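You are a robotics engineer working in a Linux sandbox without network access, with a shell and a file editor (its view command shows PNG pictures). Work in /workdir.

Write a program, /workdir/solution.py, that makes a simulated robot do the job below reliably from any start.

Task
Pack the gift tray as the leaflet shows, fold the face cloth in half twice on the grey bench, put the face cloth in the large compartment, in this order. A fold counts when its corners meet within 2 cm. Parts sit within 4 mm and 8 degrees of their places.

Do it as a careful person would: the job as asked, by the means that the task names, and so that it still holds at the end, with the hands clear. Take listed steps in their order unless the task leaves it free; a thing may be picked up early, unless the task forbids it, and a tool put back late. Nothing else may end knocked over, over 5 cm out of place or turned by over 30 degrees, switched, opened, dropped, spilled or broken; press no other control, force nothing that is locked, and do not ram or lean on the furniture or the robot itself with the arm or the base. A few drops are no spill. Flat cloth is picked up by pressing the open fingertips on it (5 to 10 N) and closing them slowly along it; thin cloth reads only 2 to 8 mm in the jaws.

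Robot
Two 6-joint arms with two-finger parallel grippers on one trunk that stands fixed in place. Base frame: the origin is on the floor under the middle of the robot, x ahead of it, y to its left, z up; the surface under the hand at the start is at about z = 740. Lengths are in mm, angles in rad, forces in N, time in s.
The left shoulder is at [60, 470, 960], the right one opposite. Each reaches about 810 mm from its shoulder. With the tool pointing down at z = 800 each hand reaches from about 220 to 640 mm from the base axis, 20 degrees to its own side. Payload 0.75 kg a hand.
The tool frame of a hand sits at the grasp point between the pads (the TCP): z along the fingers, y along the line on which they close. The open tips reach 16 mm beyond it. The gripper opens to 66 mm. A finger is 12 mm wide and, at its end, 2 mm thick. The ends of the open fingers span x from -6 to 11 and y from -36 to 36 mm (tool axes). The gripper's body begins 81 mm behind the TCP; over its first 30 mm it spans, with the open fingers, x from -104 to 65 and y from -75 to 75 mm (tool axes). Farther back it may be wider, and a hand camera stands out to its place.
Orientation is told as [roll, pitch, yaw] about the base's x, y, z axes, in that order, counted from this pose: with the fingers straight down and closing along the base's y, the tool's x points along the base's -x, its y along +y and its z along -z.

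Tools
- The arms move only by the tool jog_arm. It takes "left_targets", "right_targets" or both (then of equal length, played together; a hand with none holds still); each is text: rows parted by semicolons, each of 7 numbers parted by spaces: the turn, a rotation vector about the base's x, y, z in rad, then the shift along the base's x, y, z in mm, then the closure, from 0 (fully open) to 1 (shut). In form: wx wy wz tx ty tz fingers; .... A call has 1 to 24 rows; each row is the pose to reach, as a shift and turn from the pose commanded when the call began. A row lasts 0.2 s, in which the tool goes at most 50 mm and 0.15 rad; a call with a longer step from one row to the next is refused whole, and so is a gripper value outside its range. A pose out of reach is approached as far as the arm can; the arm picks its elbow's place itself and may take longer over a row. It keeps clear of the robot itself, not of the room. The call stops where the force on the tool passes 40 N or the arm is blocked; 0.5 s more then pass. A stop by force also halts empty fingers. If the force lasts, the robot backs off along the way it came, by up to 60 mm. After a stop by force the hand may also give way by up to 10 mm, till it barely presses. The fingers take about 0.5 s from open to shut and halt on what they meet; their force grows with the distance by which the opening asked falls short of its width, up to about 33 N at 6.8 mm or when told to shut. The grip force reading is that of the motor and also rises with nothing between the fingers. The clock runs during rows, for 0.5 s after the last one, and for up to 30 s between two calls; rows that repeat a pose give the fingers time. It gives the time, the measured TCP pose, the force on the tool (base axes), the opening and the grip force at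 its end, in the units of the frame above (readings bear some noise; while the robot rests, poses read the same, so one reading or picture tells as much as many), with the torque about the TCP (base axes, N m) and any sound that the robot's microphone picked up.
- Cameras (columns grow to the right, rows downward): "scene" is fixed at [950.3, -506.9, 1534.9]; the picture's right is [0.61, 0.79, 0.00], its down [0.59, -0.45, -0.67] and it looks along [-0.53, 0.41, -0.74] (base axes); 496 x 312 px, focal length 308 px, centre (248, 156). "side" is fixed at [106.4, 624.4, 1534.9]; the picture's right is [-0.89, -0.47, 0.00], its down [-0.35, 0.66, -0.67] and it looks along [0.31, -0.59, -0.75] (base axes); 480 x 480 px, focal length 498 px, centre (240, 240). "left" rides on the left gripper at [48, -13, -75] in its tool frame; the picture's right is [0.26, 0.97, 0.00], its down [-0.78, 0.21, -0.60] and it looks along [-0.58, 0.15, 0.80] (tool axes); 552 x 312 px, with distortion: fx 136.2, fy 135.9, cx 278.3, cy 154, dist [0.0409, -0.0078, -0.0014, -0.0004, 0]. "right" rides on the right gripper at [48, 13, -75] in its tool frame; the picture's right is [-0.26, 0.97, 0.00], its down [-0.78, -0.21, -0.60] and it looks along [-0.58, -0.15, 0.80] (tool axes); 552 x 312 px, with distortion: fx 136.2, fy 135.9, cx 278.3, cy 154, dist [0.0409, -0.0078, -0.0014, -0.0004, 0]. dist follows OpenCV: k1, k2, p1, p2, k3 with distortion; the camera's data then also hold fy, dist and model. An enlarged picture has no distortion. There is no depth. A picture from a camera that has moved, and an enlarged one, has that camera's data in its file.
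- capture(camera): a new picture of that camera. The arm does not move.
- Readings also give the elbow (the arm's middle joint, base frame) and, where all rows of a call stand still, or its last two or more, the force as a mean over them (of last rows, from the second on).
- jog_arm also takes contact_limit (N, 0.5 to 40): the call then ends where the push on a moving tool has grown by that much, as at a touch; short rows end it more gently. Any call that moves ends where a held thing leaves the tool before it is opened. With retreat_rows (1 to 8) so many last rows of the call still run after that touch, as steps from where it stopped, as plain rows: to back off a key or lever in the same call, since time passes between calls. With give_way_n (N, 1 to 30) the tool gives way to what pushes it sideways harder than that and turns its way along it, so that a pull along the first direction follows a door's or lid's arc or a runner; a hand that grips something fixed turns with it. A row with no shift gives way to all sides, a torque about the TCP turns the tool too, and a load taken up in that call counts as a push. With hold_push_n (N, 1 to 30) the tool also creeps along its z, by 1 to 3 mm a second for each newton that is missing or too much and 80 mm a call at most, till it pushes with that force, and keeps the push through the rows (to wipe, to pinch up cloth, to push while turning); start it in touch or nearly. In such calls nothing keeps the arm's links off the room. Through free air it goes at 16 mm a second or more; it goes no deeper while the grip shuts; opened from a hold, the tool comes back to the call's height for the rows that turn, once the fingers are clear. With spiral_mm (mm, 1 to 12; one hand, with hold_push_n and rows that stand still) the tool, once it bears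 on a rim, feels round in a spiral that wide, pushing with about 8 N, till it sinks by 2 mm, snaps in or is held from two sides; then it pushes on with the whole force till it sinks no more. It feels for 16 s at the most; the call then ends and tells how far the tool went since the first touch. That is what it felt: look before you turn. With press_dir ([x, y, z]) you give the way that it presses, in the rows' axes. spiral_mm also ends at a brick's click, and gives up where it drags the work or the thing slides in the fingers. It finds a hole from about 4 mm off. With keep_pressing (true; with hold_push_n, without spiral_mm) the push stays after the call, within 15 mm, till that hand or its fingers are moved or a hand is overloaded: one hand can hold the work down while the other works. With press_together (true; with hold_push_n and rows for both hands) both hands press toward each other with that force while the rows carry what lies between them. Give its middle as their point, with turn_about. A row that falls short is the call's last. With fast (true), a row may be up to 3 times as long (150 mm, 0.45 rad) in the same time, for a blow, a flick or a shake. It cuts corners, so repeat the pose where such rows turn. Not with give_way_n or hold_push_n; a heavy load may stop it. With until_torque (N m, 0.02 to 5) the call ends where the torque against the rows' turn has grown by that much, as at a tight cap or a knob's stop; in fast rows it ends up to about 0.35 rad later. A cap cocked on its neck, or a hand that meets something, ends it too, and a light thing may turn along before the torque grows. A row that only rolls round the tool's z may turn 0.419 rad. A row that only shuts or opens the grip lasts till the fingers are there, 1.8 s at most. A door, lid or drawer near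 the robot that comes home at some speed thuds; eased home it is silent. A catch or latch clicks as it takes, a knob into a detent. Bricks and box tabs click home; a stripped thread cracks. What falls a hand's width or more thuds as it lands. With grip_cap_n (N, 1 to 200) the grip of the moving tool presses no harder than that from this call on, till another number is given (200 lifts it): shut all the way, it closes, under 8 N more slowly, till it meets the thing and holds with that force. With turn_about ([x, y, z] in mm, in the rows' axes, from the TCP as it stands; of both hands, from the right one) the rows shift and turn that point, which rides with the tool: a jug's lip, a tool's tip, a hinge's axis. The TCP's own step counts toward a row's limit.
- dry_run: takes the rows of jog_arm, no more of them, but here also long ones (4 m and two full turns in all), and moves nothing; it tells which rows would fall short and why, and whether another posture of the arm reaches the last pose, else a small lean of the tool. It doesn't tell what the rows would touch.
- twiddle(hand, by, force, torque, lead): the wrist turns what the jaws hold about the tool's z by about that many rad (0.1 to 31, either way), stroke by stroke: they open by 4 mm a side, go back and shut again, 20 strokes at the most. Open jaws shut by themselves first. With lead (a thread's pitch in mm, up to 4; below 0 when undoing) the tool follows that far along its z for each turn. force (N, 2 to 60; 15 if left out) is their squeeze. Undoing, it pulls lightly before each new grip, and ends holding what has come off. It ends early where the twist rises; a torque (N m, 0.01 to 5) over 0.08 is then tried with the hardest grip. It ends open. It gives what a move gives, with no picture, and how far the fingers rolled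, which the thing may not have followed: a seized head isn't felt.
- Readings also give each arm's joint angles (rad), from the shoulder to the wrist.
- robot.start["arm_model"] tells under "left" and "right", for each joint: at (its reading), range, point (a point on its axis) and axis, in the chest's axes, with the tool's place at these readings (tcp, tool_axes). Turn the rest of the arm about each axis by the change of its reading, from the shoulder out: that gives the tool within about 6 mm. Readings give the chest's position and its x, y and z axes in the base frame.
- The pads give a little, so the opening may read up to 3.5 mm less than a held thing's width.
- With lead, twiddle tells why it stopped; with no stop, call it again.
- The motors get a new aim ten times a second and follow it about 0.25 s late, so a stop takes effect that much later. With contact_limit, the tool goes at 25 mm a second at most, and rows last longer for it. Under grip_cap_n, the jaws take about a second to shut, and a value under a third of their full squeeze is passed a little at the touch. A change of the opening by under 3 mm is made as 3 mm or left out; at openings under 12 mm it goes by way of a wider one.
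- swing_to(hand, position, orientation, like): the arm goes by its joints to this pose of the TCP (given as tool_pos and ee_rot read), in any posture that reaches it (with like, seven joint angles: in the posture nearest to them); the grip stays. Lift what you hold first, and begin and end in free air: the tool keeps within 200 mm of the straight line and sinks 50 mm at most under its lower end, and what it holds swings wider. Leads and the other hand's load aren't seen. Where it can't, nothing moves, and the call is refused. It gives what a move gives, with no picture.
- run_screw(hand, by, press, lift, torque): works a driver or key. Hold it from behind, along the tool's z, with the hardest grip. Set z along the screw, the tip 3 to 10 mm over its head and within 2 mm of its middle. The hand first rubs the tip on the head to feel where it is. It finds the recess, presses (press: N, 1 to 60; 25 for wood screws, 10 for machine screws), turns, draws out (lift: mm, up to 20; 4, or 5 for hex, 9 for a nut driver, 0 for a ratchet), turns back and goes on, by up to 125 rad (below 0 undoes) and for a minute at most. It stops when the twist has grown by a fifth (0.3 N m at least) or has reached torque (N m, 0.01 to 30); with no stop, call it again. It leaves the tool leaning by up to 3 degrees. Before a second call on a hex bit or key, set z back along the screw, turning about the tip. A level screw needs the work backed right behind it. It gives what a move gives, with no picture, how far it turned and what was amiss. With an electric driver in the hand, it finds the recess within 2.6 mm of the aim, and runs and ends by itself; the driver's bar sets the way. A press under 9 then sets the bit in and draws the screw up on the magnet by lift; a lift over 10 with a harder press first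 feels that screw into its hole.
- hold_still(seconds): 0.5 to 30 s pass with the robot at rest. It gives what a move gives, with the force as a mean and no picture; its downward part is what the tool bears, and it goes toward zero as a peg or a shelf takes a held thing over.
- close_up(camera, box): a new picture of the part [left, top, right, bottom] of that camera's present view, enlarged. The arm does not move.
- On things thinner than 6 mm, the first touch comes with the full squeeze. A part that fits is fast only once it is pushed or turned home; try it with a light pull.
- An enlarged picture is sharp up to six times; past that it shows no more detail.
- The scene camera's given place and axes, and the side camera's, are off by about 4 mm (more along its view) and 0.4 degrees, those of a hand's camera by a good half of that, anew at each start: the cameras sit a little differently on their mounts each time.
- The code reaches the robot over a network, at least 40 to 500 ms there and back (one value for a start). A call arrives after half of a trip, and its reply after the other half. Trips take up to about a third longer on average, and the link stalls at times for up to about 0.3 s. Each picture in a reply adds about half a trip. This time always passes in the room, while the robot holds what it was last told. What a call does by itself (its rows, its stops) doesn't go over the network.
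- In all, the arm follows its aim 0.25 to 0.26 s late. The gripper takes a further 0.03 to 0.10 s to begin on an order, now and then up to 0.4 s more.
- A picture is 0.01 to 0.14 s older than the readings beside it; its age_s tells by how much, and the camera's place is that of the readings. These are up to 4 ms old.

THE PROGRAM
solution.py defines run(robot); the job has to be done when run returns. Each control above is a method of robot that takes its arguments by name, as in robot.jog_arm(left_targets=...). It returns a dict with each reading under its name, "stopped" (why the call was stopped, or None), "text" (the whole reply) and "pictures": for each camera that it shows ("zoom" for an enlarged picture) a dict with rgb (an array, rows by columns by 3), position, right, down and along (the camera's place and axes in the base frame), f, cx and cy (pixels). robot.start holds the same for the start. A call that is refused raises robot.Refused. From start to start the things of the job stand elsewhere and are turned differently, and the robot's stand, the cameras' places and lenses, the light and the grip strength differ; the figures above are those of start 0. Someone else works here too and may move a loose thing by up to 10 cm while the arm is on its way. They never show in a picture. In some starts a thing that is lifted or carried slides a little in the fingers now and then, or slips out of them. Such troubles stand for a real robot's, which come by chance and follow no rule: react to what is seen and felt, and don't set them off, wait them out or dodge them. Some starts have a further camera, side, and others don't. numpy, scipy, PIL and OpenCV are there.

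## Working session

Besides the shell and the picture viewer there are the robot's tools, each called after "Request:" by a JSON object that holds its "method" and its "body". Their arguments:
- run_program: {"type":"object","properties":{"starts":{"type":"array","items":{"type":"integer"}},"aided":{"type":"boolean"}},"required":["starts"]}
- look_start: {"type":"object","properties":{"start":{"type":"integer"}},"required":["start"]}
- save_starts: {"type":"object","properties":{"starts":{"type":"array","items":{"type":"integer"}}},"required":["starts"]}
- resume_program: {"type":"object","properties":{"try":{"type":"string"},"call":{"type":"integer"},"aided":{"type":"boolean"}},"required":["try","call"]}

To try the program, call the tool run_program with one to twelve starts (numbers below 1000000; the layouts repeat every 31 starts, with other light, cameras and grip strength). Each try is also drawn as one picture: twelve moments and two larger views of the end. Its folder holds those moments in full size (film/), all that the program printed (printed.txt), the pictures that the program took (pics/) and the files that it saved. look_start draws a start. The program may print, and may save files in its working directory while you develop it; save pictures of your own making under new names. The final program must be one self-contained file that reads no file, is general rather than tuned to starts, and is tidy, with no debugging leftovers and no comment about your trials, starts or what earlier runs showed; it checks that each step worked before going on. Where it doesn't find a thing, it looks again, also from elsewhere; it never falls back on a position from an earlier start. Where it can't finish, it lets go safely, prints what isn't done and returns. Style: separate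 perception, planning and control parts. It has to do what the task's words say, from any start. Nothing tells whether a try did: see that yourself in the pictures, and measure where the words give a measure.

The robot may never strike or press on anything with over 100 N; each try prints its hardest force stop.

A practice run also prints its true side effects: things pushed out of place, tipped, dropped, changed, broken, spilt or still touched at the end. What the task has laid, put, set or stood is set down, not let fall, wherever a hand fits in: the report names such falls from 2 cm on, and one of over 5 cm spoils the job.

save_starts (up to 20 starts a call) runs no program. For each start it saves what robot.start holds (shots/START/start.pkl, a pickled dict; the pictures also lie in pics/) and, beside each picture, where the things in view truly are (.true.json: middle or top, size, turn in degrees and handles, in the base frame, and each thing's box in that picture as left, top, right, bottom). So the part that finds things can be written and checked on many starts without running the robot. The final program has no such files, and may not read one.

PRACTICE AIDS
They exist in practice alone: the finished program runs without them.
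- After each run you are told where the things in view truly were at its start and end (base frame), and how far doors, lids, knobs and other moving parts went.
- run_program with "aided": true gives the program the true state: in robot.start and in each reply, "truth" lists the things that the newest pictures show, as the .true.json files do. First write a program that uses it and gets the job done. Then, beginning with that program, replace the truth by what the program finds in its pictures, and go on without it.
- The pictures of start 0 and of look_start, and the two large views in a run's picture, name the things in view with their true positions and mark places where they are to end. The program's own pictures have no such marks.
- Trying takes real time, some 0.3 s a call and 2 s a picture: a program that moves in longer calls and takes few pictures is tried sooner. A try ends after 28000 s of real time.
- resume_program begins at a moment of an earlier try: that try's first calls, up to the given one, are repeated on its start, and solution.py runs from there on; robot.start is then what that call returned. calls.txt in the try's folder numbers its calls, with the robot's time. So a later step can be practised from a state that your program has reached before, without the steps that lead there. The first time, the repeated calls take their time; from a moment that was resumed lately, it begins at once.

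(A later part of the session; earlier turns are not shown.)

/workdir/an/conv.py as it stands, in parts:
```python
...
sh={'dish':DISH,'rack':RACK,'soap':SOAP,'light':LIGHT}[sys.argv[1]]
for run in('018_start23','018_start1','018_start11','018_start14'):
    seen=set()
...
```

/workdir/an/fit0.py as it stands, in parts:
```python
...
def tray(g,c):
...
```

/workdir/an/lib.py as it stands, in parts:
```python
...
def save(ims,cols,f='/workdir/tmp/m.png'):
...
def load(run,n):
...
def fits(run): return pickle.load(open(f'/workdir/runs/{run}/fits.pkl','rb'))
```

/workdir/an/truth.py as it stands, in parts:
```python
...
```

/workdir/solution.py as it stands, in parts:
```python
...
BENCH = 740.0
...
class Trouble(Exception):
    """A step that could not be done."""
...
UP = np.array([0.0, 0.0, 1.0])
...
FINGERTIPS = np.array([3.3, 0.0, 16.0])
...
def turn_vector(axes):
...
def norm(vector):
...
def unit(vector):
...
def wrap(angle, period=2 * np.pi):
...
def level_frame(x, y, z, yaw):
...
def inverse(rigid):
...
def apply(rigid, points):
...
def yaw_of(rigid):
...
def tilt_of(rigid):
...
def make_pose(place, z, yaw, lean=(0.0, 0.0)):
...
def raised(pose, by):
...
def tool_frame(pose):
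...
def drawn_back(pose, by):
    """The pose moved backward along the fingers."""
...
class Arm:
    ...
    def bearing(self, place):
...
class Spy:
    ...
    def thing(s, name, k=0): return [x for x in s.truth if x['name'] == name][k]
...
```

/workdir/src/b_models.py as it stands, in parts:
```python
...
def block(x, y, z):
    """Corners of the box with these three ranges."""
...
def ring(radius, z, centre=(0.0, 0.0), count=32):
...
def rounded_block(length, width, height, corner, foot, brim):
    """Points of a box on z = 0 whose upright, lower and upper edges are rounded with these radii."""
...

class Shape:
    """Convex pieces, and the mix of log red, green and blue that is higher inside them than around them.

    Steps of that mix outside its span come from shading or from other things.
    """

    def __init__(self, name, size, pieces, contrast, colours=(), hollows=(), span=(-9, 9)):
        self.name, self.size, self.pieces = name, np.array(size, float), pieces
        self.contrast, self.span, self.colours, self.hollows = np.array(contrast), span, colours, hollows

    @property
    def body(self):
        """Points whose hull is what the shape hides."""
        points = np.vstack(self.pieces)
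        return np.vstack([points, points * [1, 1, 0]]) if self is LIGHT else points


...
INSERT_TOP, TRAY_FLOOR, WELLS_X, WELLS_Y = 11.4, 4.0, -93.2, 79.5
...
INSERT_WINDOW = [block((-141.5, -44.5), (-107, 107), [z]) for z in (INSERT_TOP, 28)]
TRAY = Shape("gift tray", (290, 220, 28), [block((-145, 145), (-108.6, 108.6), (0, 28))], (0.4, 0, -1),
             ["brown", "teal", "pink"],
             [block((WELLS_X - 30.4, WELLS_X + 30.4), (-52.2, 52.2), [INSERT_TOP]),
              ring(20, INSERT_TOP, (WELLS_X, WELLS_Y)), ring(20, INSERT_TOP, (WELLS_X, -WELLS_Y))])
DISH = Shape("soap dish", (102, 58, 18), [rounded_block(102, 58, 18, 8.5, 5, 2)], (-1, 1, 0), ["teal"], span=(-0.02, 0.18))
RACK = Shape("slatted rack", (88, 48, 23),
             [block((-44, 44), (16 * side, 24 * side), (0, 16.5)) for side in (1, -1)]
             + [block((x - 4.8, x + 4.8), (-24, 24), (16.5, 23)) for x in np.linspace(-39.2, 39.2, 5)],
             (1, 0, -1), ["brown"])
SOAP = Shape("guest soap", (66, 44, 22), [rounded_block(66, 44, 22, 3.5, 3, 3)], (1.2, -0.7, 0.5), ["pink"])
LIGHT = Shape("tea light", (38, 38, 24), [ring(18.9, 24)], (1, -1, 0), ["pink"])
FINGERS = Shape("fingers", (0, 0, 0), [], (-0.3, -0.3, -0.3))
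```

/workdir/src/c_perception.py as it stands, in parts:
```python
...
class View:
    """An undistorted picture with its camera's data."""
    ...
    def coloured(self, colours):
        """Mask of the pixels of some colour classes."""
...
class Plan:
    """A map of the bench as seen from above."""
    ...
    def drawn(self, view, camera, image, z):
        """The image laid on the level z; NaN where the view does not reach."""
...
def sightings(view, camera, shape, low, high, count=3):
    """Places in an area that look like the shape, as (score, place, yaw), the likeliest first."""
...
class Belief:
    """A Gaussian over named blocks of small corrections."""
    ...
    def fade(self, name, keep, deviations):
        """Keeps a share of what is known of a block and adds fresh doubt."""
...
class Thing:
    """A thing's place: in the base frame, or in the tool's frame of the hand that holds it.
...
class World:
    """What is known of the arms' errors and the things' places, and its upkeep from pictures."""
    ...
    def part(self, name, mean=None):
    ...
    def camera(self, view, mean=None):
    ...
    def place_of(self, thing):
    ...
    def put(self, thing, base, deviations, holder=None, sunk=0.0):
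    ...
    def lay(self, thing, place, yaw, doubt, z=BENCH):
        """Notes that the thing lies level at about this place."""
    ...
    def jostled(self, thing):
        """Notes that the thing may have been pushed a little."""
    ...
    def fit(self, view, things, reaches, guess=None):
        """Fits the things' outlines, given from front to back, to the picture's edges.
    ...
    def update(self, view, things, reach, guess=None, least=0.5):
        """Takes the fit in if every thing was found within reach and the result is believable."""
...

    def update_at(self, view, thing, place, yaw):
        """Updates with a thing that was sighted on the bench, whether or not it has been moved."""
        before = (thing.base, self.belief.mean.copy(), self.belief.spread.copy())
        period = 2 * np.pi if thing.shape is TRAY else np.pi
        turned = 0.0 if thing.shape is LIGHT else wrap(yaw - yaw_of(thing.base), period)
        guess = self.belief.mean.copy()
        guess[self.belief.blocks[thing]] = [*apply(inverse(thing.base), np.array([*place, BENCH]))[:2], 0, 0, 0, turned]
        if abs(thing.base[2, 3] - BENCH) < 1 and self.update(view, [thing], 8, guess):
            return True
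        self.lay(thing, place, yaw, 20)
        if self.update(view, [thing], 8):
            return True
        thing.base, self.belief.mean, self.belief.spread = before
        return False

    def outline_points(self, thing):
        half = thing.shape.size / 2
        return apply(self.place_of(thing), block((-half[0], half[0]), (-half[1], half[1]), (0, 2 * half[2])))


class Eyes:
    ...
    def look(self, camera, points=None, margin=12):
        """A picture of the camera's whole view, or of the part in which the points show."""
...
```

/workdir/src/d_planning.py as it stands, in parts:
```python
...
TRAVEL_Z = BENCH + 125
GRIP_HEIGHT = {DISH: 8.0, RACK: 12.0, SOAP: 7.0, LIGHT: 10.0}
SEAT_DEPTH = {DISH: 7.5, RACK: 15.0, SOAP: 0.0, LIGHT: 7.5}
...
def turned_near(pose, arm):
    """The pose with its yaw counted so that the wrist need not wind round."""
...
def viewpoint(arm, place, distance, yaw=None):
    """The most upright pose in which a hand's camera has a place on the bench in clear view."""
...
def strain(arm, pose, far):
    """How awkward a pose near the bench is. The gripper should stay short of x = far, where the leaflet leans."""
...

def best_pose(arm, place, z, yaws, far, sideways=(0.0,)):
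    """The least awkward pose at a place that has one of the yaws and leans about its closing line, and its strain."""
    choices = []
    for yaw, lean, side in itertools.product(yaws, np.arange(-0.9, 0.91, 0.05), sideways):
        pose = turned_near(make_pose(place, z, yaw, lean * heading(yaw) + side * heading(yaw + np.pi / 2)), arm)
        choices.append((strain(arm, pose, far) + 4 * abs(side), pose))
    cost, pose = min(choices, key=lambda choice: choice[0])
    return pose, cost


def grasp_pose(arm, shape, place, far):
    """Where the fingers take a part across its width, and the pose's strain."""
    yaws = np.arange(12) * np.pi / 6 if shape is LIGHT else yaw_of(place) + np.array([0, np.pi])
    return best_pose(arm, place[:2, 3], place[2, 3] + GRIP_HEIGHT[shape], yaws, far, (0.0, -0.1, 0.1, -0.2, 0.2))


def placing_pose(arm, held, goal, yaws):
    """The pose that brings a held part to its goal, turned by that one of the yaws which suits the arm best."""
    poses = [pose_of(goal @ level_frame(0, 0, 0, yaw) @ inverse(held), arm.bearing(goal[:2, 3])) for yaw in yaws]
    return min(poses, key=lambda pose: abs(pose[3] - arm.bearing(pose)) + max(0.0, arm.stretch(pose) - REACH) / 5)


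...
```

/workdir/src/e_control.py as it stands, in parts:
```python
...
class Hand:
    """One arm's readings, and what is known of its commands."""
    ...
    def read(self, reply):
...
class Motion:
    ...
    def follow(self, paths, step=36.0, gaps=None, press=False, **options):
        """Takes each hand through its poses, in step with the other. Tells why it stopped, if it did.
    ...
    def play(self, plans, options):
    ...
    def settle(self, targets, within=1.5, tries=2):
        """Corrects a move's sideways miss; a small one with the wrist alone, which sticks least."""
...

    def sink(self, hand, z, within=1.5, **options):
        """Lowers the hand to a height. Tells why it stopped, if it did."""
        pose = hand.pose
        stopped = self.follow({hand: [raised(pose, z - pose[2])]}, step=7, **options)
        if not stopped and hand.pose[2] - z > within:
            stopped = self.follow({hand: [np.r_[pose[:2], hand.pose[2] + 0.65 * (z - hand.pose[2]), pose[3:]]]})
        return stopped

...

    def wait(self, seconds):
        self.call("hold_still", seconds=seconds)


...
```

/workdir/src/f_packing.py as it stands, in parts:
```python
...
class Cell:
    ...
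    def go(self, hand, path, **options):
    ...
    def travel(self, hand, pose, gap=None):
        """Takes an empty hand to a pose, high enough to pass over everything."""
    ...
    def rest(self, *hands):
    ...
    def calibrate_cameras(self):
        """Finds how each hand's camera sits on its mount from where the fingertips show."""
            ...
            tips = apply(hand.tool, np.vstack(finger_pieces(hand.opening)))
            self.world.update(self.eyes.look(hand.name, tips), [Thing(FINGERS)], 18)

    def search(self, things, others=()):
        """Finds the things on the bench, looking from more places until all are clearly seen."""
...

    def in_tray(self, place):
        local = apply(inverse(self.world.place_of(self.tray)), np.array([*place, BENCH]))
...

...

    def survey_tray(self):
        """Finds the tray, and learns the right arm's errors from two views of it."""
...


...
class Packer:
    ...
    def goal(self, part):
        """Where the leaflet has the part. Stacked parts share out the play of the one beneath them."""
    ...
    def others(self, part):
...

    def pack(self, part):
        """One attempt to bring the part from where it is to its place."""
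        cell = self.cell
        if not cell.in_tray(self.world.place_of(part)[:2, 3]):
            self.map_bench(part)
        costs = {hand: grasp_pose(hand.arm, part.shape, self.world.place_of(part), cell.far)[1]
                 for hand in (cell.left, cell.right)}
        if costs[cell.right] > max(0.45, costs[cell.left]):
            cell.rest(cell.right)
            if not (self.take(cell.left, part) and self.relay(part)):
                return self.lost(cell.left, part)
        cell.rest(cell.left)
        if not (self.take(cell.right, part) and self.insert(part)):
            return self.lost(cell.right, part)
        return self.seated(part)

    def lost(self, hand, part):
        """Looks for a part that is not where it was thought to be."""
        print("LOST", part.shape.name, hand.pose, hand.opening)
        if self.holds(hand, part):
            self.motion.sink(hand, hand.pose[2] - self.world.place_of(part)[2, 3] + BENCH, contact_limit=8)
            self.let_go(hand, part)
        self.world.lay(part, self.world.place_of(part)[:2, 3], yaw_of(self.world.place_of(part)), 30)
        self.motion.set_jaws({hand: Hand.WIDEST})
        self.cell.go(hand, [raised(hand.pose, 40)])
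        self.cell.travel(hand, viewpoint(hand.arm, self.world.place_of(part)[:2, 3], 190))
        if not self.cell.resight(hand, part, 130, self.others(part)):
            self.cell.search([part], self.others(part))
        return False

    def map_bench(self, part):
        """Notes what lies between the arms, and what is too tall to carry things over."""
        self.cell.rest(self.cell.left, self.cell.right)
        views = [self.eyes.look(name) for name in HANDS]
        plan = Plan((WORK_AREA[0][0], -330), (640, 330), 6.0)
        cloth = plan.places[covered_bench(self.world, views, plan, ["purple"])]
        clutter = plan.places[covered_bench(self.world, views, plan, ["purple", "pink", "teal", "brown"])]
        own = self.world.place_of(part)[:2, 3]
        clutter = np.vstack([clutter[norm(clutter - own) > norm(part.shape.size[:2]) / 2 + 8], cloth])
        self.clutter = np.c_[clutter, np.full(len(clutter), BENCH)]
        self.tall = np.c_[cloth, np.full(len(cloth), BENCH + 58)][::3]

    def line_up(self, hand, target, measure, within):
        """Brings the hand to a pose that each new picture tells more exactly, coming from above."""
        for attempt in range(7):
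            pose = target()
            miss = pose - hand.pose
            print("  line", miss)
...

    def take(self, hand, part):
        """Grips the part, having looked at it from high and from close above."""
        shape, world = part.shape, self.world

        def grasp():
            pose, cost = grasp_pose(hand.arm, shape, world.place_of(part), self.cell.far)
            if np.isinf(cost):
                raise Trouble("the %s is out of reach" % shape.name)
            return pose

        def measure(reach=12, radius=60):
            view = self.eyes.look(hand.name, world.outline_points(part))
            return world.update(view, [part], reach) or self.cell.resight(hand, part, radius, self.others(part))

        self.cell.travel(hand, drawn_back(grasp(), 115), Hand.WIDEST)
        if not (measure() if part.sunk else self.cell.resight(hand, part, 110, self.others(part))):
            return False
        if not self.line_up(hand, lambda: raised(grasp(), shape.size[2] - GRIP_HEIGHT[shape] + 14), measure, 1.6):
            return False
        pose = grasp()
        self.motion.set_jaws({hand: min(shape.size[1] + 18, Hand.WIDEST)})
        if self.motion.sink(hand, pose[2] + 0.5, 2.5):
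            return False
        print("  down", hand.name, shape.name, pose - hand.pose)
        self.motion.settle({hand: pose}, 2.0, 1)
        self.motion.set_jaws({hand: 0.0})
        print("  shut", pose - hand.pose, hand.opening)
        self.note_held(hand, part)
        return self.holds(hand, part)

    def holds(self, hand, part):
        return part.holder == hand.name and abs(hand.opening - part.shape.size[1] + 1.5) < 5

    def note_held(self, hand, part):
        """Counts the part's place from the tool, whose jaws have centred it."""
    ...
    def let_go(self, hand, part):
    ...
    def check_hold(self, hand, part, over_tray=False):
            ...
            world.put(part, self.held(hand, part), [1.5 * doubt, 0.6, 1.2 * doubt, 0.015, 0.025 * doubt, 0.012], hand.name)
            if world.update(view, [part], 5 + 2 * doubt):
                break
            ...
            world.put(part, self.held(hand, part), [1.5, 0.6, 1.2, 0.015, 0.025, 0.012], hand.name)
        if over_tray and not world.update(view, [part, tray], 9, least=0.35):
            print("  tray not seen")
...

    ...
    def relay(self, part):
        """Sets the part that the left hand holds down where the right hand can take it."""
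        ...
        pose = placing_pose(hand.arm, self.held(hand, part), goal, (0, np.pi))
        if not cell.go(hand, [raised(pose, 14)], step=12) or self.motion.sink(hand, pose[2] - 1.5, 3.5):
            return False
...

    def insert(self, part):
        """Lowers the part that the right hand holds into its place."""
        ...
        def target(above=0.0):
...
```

View /workdir/tmp/m.png

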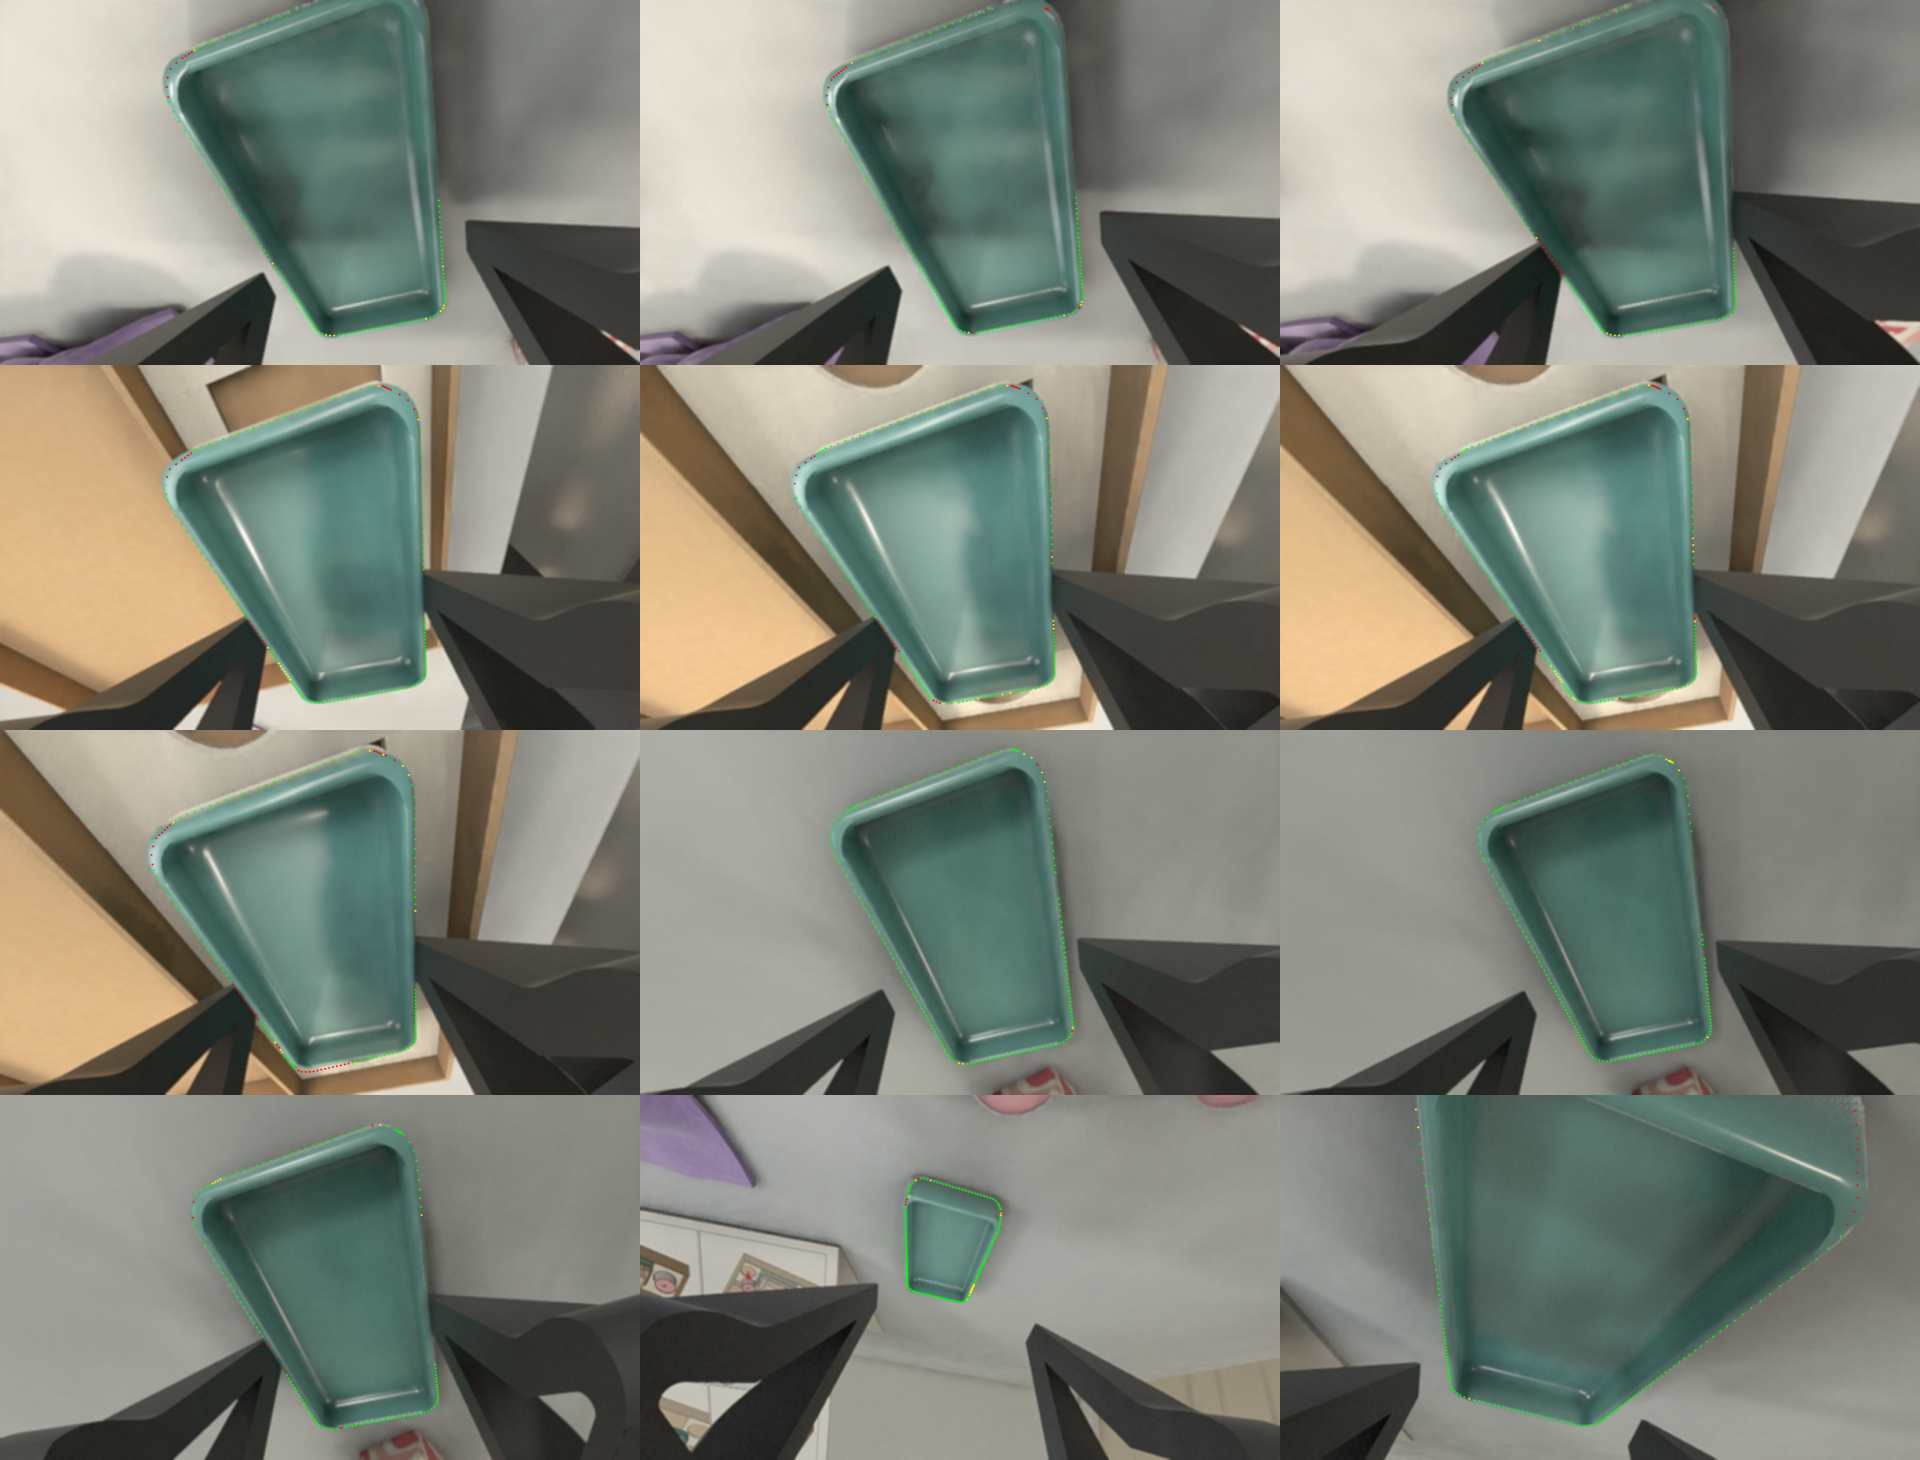

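```bash
cd /workdir && cat > an/conv2.py <<'E'
from lib import *
def solo(v,shape,T,dev):
    w=World.__new__(World); w.belief=Belief(); w.belief.fade('scene',0,[1e-2]*3+[1e-5]*3); v.camera='scene'; v.read_frame=np.eye(4); t=Thing(shape); w.put(t,T,dev); return w,t
data=[]
for run in('018_start23','018_start1','018_start11','018_start14'):
    seen=set()
    for n,cam,f,c,ths,edges,q in fits(run):
        if len(ths)==1 and ths[0][0]==DISH.name and n not in seen and q[0]>.35:
            seen.add(n); v=View(cam,load(run,n)); w,t=solo(v,DISH,ths[0][1],[8,8,8,.1,.1,.1]); w.belief.mean=w.fit(v,[t],[5,5,3,1.7,1,.5])[0]; data.append((v,w.place_of(t)))
data=data[::2]
for c,ft,br in [(8.5,5,2),(7,5,2),(6,5,2),(5,4,2),(7,5,1),(7,5,3),(7,3,2),(7,6.5,2),(6,5,3),(6,5,1)]:
    DISH.pieces=[rounded_block(102,58,18,c,ft,br)]; E=[]
    for v,T in data:
        w,t=solo(v,DISH,T,[8,8,8,.1,.1,.1]); m,S,q=w.fit(v,[t],[2,1,.5]); o=w.edges(v,[t],m,1)[0][3]; E.append(np.minimum(np.nan_to_num(abs(o),nan=2),2).mean())
    print(c,ft,br,np.mean(E))
E
cd an; python3 conv2.py; python3 conv.py light | awk '{print $1,$2,$4,$(NF-7),$(NF-6),$(NF-5),$(NF-4),$(NF-3),$(NF-2),$(NF-1)}' | head -40
```

```text
8.5 5 2 0.5020905847842372
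7 5 2 0.5216137457620335
6 5 2 0.5513292765814923
5 4 2 0.5788965187931131
7 5 1 0.5006227716474233
7 5 3 0.5339362530447973
7 3 2 0.5154893666698646
7 6.5 2 0.5142512780425343
6 5 3 0.5668166335395732
6 5 1 0.5361664203617633
018_start1 147 1.00 1.] [-1.19 -0.26 -1.23] [0.43 0.17 0.48]
018_start1 151 0.93 [ 1.08 0.07 -1.99] [0.84 0.34 0.83]
018_start1 156 0.88 [ 0.7 0.58 -1.51] [0.08 0.09 0.05]
018_start1 158 1.00 0.71 0.36 -1.5 ] [0.22 0.09 0.18]
018_start1 163 0.99 [ 1.42 0.12 -2.83] [0.74 0.36 0.63]
018_start1 166 0.96 1.] [-0.58 -1.52 -0.86] [0.45 0.66 0.88]
018_start1 168 0.89 [-0.96 0.8 -2.1 ] [0.6 0.29 0.52]
018_start1 173 0.87 [ 1.59 -0.8 -2.19] [0.25 0.08 0.16]
018_start1 176 1.00 [ 0.7 0.22 -1.45] [0.24 0.11 0.18]
018_start1 180 0.95 [ 0.98 -0.85 -1.72] [0.8 1.13 0.85]
018_start1 183 0.92 0.95] [-0.07 -0.69 -0.85] [0.3 0.14 0.29]
018_start1 191 0.91 0.92] [-0.5 0.7 -1.44] [1.1 0.4 0.61]
018_start1 193 0.88 0.98] [-0.33 -1.33 -3.48] [0.2 0.15 0.13]
018_start1 211 1.00 [ 0.28 0.67 -2.06] [0.68 0.47 0.59]
018_start1 214 0.92 0.93] [-1.44 -0.55 -2.73] [0.38 0.24 0.22]
018_start1 221 0.91 [ 0.1 0.25 -0.69] [0.18 0.1 0.14]
018_start1 224 0.90 0.41 -0.02 -1.07] [0.16 0.09 0.1 ]
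018_start1 230 1.00 [ 1.36 0.12 -2.64] [0.42 0.38 0.36]
018_start1 233 0.96 ] [-1.46 -0.23 -1.59] [0.83 1.1 1.44]
018_start1 240 1.00 [ 0.18 -1.43 -1.67] [0.65 0.26 1.04]
018_start1 245 1.00 1.] [-1.15 0.23 -4.31] [0.96 0.76 1.14]
018_start1 247 0.88 0.96] [-1.03 0.52 -1.97] [0.34 0.14 0.27]
018_start1 252 0.90 [ 0.95 -0.81 -1.66] [0.17 0.18 0.12]
018_start1 255 1.00 [ 0.14 -0.14 -1.02] [0.4 0.07 0.37]
018_start1 259 0.76 0.93] [-1.73 -0.27 1.49] [0.65 0.11 0.55]
018_start11 215 0.99 1.] [-2.6 -0.69 0.94] [0.48 0.21 0.55]
018_start11 218 0.99 [ 1.39 -0.26 -2.17] [0.11 0.15 0.07]
018_start11 223 0.81 [ 0.98 0.62 -1.62] [0.46 0.08 0.34]
018_start11 226 1.00 [ 0.62 0.13 -1.43] [0.12 0.05 0.13]
018_start11 231 0.90 [ 0.61 -0.97 -2.95] [0.92 0.54 0.65]
018_start11 234 0.95 1.16 -0.4 -2. ] [0.93 0.6 0.66]
018_start11 238 0.91 [ 1.13 -0.44 -2.15] [0.36 0.19 0.23]
018_start11 244 0.88 1.56 -0.83 -2.2 ] [0.15 0.06 0.14]
018_start11 246 0.94 [-1.24 -0.19 0.3 ] [0.5 0.15 0.37]
018_start11 250 0.95 0.95] [-0.22 -0.27 -0.45] [0.28 0.1 0.24]
018_start11 260 1.00 1.] [-0.69 -0.91 -2.51] [0.52 0.25 0.66]
018_start11 263 0.92 [ 1.36 -0.11 -2.02] [0.15 0.07 0.11]
018_start11 266 0.93 1.58 -0.07 -2.3 ] [0.21 0.12 0.15]
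018_start11 273 0.92 [ 0.97 0.7 -1.56] [0.13 0.08 0.11]
018_start11 278 1.00 1.] [-0.45 -1.75 2.85] [0.45 0.32 0.33]
```

```bash
cd /workdir && python3 - <<'E'
def sub(f,a,b,n=1):
    s=open(f).read(); assert s.count(a)==1,(f,a,s.count(a))
    open(f,'w').write(s.replace(a,b))
f='src/c_perception.py'
s=open(f).read(); i=s.index('    def update_at('); j=s.index('    def outline_points(')
s=s[:i]+'''    def update_at(self, view, thing, place, yaw, level=True):
        """Updates with a thing that was sighted, moved or not: level on the bench, or else lying on something."""
        before = (thing.base, self.belief.mean.copy(), self.belief.spread.copy())
        period = 2 * np.pi if thing.shape is TRAY else np.pi
        turned = 0.0 if thing.shape is LIGHT else wrap(yaw - yaw_of(thing.base), period)
        guess = self.belief.mean.copy()
        guess[self.belief.blocks[thing]] = [*apply(inverse(thing.base), np.array([*place, BENCH]))[:2], 0, 0, 0, turned]
        if level and abs(thing.base[2, 3] - BENCH) < 1 and self.update(view, [thing], 8, guess):
            return True
        if level:
            self.lay(thing, place, yaw, 20)
        else:
            eye, spot = self.camera(view)[:3, 3], np.array([*place, BENCH + thing.shape.size[2] / 2])
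            spot += (eye - spot) * 12 / (eye[2] - spot[2])
            self.put(thing, level_frame(*spot[:2], BENCH + 12, yaw), [12, 12, 9, 0.2, 0.2, 0.25])
        if self.update(view, [thing], 8):
            return True
        thing.base, self.belief.mean, self.belief.spread = before
        return False

'''+s[j:]
open(f,'w').write(s)

f='src/d_planning.py'
sub(f,'GRIP_HEIGHT = {DISH: 8.0, RACK: 12.0, SOAP: 7.0, LIGHT: 10.0}','GRIP_HEIGHT = {DISH: 8.5, RACK: 13.0, SOAP: 7.0, LIGHT: 10.0}\nRELEASE_HEIGHT = {DISH: 2.0, RACK: 5.0, SOAP: 1.5, LIGHT: 1.5}')
sub(f,'def placing_pose(','''def finger_room(pose, width, gap, obstacles):
    """How far the nearest obstacle point is from the space in which the fingers close from gap to width."""
    x, y, z = apply(inverse(tool_frame(pose)), obstacles).T
    rise = FINGERTIPS[2] - z
    return np.max([-rise, abs(x - FINGERTIPS[0]) - 5 - 0.27 * rise, width / 2 - 2 - abs(y),
                   abs(y) - gap / 2 - 2.2 - 0.47 * rise], axis=0).min()


def cramped_grasp(arm, shape, place, gap, obstacles):
    """Where the fingers take a part that lies, maybe tilted, among obstacles, and the pose's strain."""
    lean = -unit(place[:2, 2]) * min(tilt_of(place), 0.5)
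    yaws = np.arange(12) * np.pi / 6 if shape is LIGHT else yaw_of(place) + np.array([0, np.pi])
    shifts = [0] if shape is LIGHT else shape.size[0] * np.array([0, -0.22, 0.22])
    choices = []
    for yaw, shift, height in itertools.product(yaws, shifts, (GRIP_HEIGHT[shape], shape.size[2] - 5.5)):
        spot = apply(place, np.array([shift, 0, height]))
        pose = turned_near(make_pose(spot, spot[2], yaw, lean), arm)
        room = finger_room(pose, shape.size[1], gap, obstacles)
        choices.append((strain(arm, pose, np.inf) + max(0.0, 3 - room) / 3 + abs(shift) / 60 + height / 50, pose))
    cost, pose = min(choices, key=lambda choice: choice[0])
    return pose, cost


def placing_pose(''')

f='src/b_models.py'
sub(f,'class Shape:','''def rim(length, width, z, centre=(0.0, 0.0)):
    """Points every few mm round a level rectangle."""
    xs, ys = (middle + np.linspace(-size / 2, size / 2, int(size / 3)) for middle, size in zip(centre, (length, width)))
    return np.vstack([block(xs, ys[[0, -1]], [z]), block(xs[[0, -1]], ys, [z])])


class Shape:''')
sub(f,'TRAY = Shape(','TRAY_WALLS = np.vstack([rim(287, 217, 28), rim(100, 217, 28, (WELLS_X, 0))])\nTRAY = Shape(')

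f='src/e_control.py'
s=open(f).read(); i=s.index('    def sink('); j=s.index('    def wait(')
s=s[:i]+'''    def sink(self, hand, depth, within=1.5, down=-UP, **options):
        """Lowers the hand by a depth. Tells why it stopped, if it did."""
        start, way = hand.pose, np.r_[down, 0, 0, 0]
        stopped = self.follow({hand: [start + depth * way]}, step=7, **options)
        short = depth - (hand.pose - start) @ way
        if not stopped and short > within:
            stopped = self.follow({hand: [start + (depth - 0.35 * short) * way]}, **options)
        return stopped

    def set_jaws(self, gaps, rows=1, **options):
        """Brings the jaws to these gaps while the arms stand still."""
        for count in (rows, 1, 1):
            plans = {hand: [(np.eye(4), value) for value in np.linspace(hand.gap, gap, count + 1)]
                     for hand, gap in gaps.items()}
            if self.play(plans, options) != "out of reach":
                return

'''+s[j:]
open(f,'w').write(s)

f='src/f_packing.py'
s=open(f).read()
i=s.index('    def in_tray('); j=s.index('    def survey_tray(')
s=s[:i]+'''    def in_tray(self, place, margin=10):
        local = apply(inverse(self.world.place_of(self.tray)), np.array([*place, BENCH]))
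        return bool((abs(local[:2]) < TRAY.size[:2] / 2 + margin).all())

    def resight(self, hand, thing, radius, others=()):
        """Finds a thing anew near where it was, from where the hand is."""
        place = self.world.place_of(thing)[:3, 3]
        view = self.eyes.look(hand.name, place + ring(radius + thing.shape.size[0] / 2, 0))
        rivals = [self.world.place_of(other)[:2, 3] for other in [*others, *self.tray.contents]
                  if other.shape.colours == thing.shape.colours]
        found = sightings(view, self.world.camera(view), thing.shape, place[:2] - radius, place[:2] + radius)
        for score, spot, yaw in sorted(found, key=lambda s: norm(s[1] - place[:2]) / 400 - s[0]):
            if any(norm(spot - rival) < 30 for rival in rivals):
                continue
            if (thing is self.tray or not self.in_tray(spot)) and self.world.update_at(view, thing, spot, yaw):
                return True
            if (thing is not self.tray and self.in_tray(spot, thing.shape.size[0] / 2) and self.in_tray(place[:2], 120)
                    and self.world.update_at(view, thing, spot, yaw, level=False)):
                return True
        return False

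    def set_down(self, hand):
        """Lowers what a hand holds till it bears on something, and lets go."""
        self.motion.follow({hand: [raised(hand.pose, BENCH + 4 - hand.pose[2])]}, step=10, contact_limit=6)
        self.motion.set_jaws({hand: Hand.WIDEST}, rows=4)
        self.go(hand, [raised(hand.pose, 60)], step=20)

'''+s[j:]
i=s.index('    def pack(self'); j=s.index('    def map_bench(')
s=s[:i]+'''    def pack(self, part):
        """One attempt to bring the part from where it is to its place."""
        cell = self.cell
        if not self.holds(cell.right, part):
            if not cell.in_tray(self.world.place_of(part)[:2, 3]):
                self.map_bench(part)
            costs = {hand: self.grasp(hand, part)[1] for hand in (cell.left, cell.right)}
            if costs[cell.right] > max(0.45, costs[cell.left]):
                cell.rest(cell.right)
                if not (self.take(cell.left, part) and self.relay(part)):
                    return self.recover(cell.left, part)
            cell.rest(cell.left)
            if not self.take(cell.right, part):
                return self.recover(cell.right, part)
        if not self.insert(part):
            return not self.holds(cell.right, part) and self.recover(cell.right, part)
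        return self.in_place(part) if self.inspect(part) else self.recover(cell.right, part)

    def recover(self, hand, part):
        """Looks for a part that is not where it was thought to be. Tells whether it happens to sit in its place."""
        print("LOST", part.shape.name, hand.pose, hand.opening)
        cell, last = self.cell, self.world.place_of(part)
        if self.holds(hand, part):
            cell.set_down(hand)
        self.world.lay(part, last[:2, 3], yaw_of(last), 30)
        self.motion.set_jaws({hand: Hand.WIDEST})
        cell.go(hand, [raised(hand.pose, 40)])
        for turned in (0, np.pi / 2):
            cell.travel(hand, viewpoint(hand.arm, last[:2, 3], 180, hand.arm.bearing(last[:2, 3]) + turned))
            if cell.resight(hand, part, 130, self.others(part)):
                near = norm(self.world.place_of(part)[:2, 3] - self.goal(part)[:2, 3]) < 8
                return near and hand is cell.right and self.inspect(part) and self.in_place(part)
        cell.search([part], self.others(part))
        return False

    def cramped(self, part):
        place = self.world.place_of(part)
        return self.cell.in_tray(place[:2, 3]) or tilt_of(place) > 0.08

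    def grasp(self, hand, part):
        """The pose in which the hand takes the part, its strain and the gap to come with."""
        shape, place = part.shape, self.world.place_of(part)
        gap = min(shape.size[1] + (10 if self.cramped(part) else 18), Hand.WIDEST)
        if not self.cramped(part):
            return *grasp_pose(hand.arm, shape, place, self.cell.far, hand.pose), gap
        rims = [apply(spot, rim(*other.shape.size)) for other, spot in self.packed.items()]
        obstacles = apply(self.world.place_of(self.cell.tray), np.vstack([TRAY_WALLS, *rims]))
        return *cramped_grasp(hand.arm, shape, place, gap, obstacles), gap

'''+s[j:]
i=s.index('    def take(self'); j=s.index('    def holds(')
s=s[:i]+'''    def take(self, hand, part):
        """Grips the part, having looked at it from high and from close above."""
        shape, world, cell = part.shape, self.world, self.cell
        clearance = shape.size[2] - GRIP_HEIGHT[shape] + 14

        def grasp(above=0.0):
            pose, cost, _ = self.grasp(hand, part)
            if np.isinf(cost):
                raise Trouble("the %s is out of reach" % shape.name)
            return pose + np.r_[above * world.place_of(part)[:3, 2], 0, 0, 0]

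        def measure():
            view = self.eyes.look(hand.name, world.outline_points(part))
            return world.update(view, [part], 6) or cell.resight(hand, part, 60, self.others(part))

        cell.travel(hand, drawn_back(grasp(), 115), Hand.WIDEST)
        if not ((self.cramped(part) and measure()) or cell.resight(hand, part, 110, self.others(part))):
            return False
        if not self.line_up(hand, lambda: grasp(clearance), measure, 1.6):
            return False
        pose, down = grasp(), -world.place_of(part)[:3, 2]
        self.motion.set_jaws({hand: self.grasp(hand, part)[2]})
        if self.motion.sink(hand, (pose - hand.pose)[:3] @ down, 2.5, down):
            return False
        print("  down", hand.name, shape.name, pose - hand.pose)
        self.motion.settle({hand: pose}, 2.0, 1)
        self.motion.set_jaws({hand: 0.0})
        print("  shut", pose - hand.pose, hand.opening)
        self.note_held(hand, part)
        return self.holds(hand, part)

'''+s[j:]
s=s.replace('''            if world.update(view, [part], 5 + 2 * doubt):''','''            if world.update(view, [part], 4 + doubt):''')
s=s.replace('world.update(view, [part, tray], 9, least=0.35)','world.update(view, [part, tray], 6, least=0.35)')
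s=s.replace('[Thing(FINGERS)], 18)','[Thing(FINGERS)], 4.5)')
s=s.replace('self.motion.sink(hand, pose[2] - 1.5, 3.5)','self.motion.sink(hand, hand.pose[2] - pose[2], 3.5)')
i=s.index('            pose = target()\n            self.motion.sink')
s=s[:i]+'''            pose = target(RELEASE_HEIGHT[part.shape])
            self.motion.sink(hand, hand.pose[2] - pose[2], 2.5)
            self.world.jostled(cell.tray)
            print("  in", pose - hand.pose)
            if hand.pose[2] - pose[2] < 3.0:
                break
            if attempt == 2:
                self.motion.set_jaws({hand: 0.0}, rows=4, hold_push_n=8, spiral_mm=5)
                print("  spiral", pose - hand.pose)
            elif not (cell.go(hand, [target(depth + 20)], step=12) and measure()):
                return False
        self.motion.settle({hand: pose}, 1.2, 1)
        print("  end", pose - hand.pose)
        self.let_go(hand, part)
        return True

    def inspect(self, part):
        """Measures a part that should be in its place. Tells whether it is seen there or thereabouts."""
        view = self.eyes.look("right", self.goal(part)[:3, 3] + ring(90, 0))
        for doubt in (1.0, 3.0):
            self.world.put(part, self.goal(part), doubt * np.array([3, 3, 2, 0.04, 0.04, 0.06]),
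                           sunk=SEAT_DEPTH[part.shape])
            if self.world.update(view, [part, self.cell.tray], 4 * doubt, least=0.35):
                return True
        return False

    def in_place(self, part):
        """Whether the part sits level in its place; if so, it counts as packed."""
        place = self.world.place_of(part)
        off = inverse(self.goal(part)) @ place
        highest = apply(off, part.shape.body * [1, 1, 0])[:, 2].max()
        print("seated", off[:3, 3], np.degrees(turn_vector(off[:3, :3])), highest)
        if norm(off[:2, 3]) > 3.0 or highest > (4.5 if part.shape is DISH else 6.0):
            return False
        if part.shape is not LIGHT and abs(yaw_of(off)) > 0.1:
            return False
        self.packed[part] = inverse(self.world.place_of(self.cell.tray)) @ place
        return True
'''
open(f,'w').write(s)
f='src/d_planning.py'
sub(f,'''def best_pose(arm, place, z, yaws, far, sideways=(0.0,)):
    """The least awkward pose at a place that has one of the yaws and leans about its closing line, and its strain."""
''','''def best_pose(arm, place, z, yaws, far, present, sideways=(0.0,)):
    """The least awkward pose at a place that has one of the yaws and leans about its closing line, and its strain.

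    Of two that are about as good, it is the one nearer to the present pose.
    """
''')
sub(f,'''    cost, pose = min(choices, key=lambda choice: choice[0])
    return pose, cost


def grasp_pose(arm, shape, place, far):''','''    cost, pose = min(choices, key=lambda choice: choice[0] + 0.03 * abs(choice[1][3] - present[3]))
    return pose, cost


def grasp_pose(arm, shape, place, far, present):''')
sub(f,'''GRIP_HEIGHT[shape], yaws, far, (0.0, -0.1, 0.1, -0.2, 0.2))''','''GRIP_HEIGHT[shape], yaws, far, present, (0, -0.1, 0.1, -0.2, 0.2))''')
E
sed -i 's/rng=None//' exp/p2.py; tools/mk.sh exp/p2.py; python3 -m pyflakes solution.py 2>/dev/null | head
```

```text
(no output)
```

```bash
cd /workdir && cat >> an/lib.py <<'E'
def vload(f):
    rgb,cam,focal,centre,truth=pickle.load(open(f,'rb'))
    v=View.__new__(View); pic=dict(rgb=rgb,f=focal,cx=centre[0]+.5,cy=centre[1]+.5,position=cam[:3,3],right=cam[:3,0],down=cam[:3,1],along=cam[:3,2])
    g=cv2.GaussianBlur; v.__init__('x',pic); v.rgb=rgb.astype(np.float32); v.log=np.log(v.rgb+12); v.cam=cam
    c=[x for x in truth or [] if x['name']=='face cloth']; v.C=np.array(c[0]['own_corners']) if c else None; return v
E
cat > an/cv1.py <<'E'
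from lib import *
ims=[]
for run in sys.argv[1:]:
    fs=sorted(glob.glob(f'/workdir/runs/{run}/v*_near.pkl'))
    for f in fs:
        v=vload(f); c=v.C.mean(0)
        plan=Plan(c[:2]-190,c[:2]+190,1.0)
        im=np.nan_to_num(plan.drawn(v,v.cam,v.rgb,743)); im=(255*(im/255).clip(0,1)**.7).astype(np.uint8)
        m=plan.drawn(v,v.cam,v.coloured(['purple']),743)>.5
        cv2.drawContours(im,cv2.findContours(m.astype(np.uint8),0,1)[0],-1,(255,255,0),1)
        for k,p in enumerate(v.C): cv2.circle(im,tuple(int(a) for a in p[:2]-plan.low),3,(255,0,0) if k>1 else (0,255,0),1)
        ims.append(np.ascontiguousarray(im.transpose(1,0,2)[::-1,::-1]))
        ims.append(cv2.resize(v.rgb.astype(np.uint8),(380,217)))
save(ims,4)
E
cd an; python3 cv1.py 018_start1 018_start11 018_start14 018_start23
```

```text
(no output)
```

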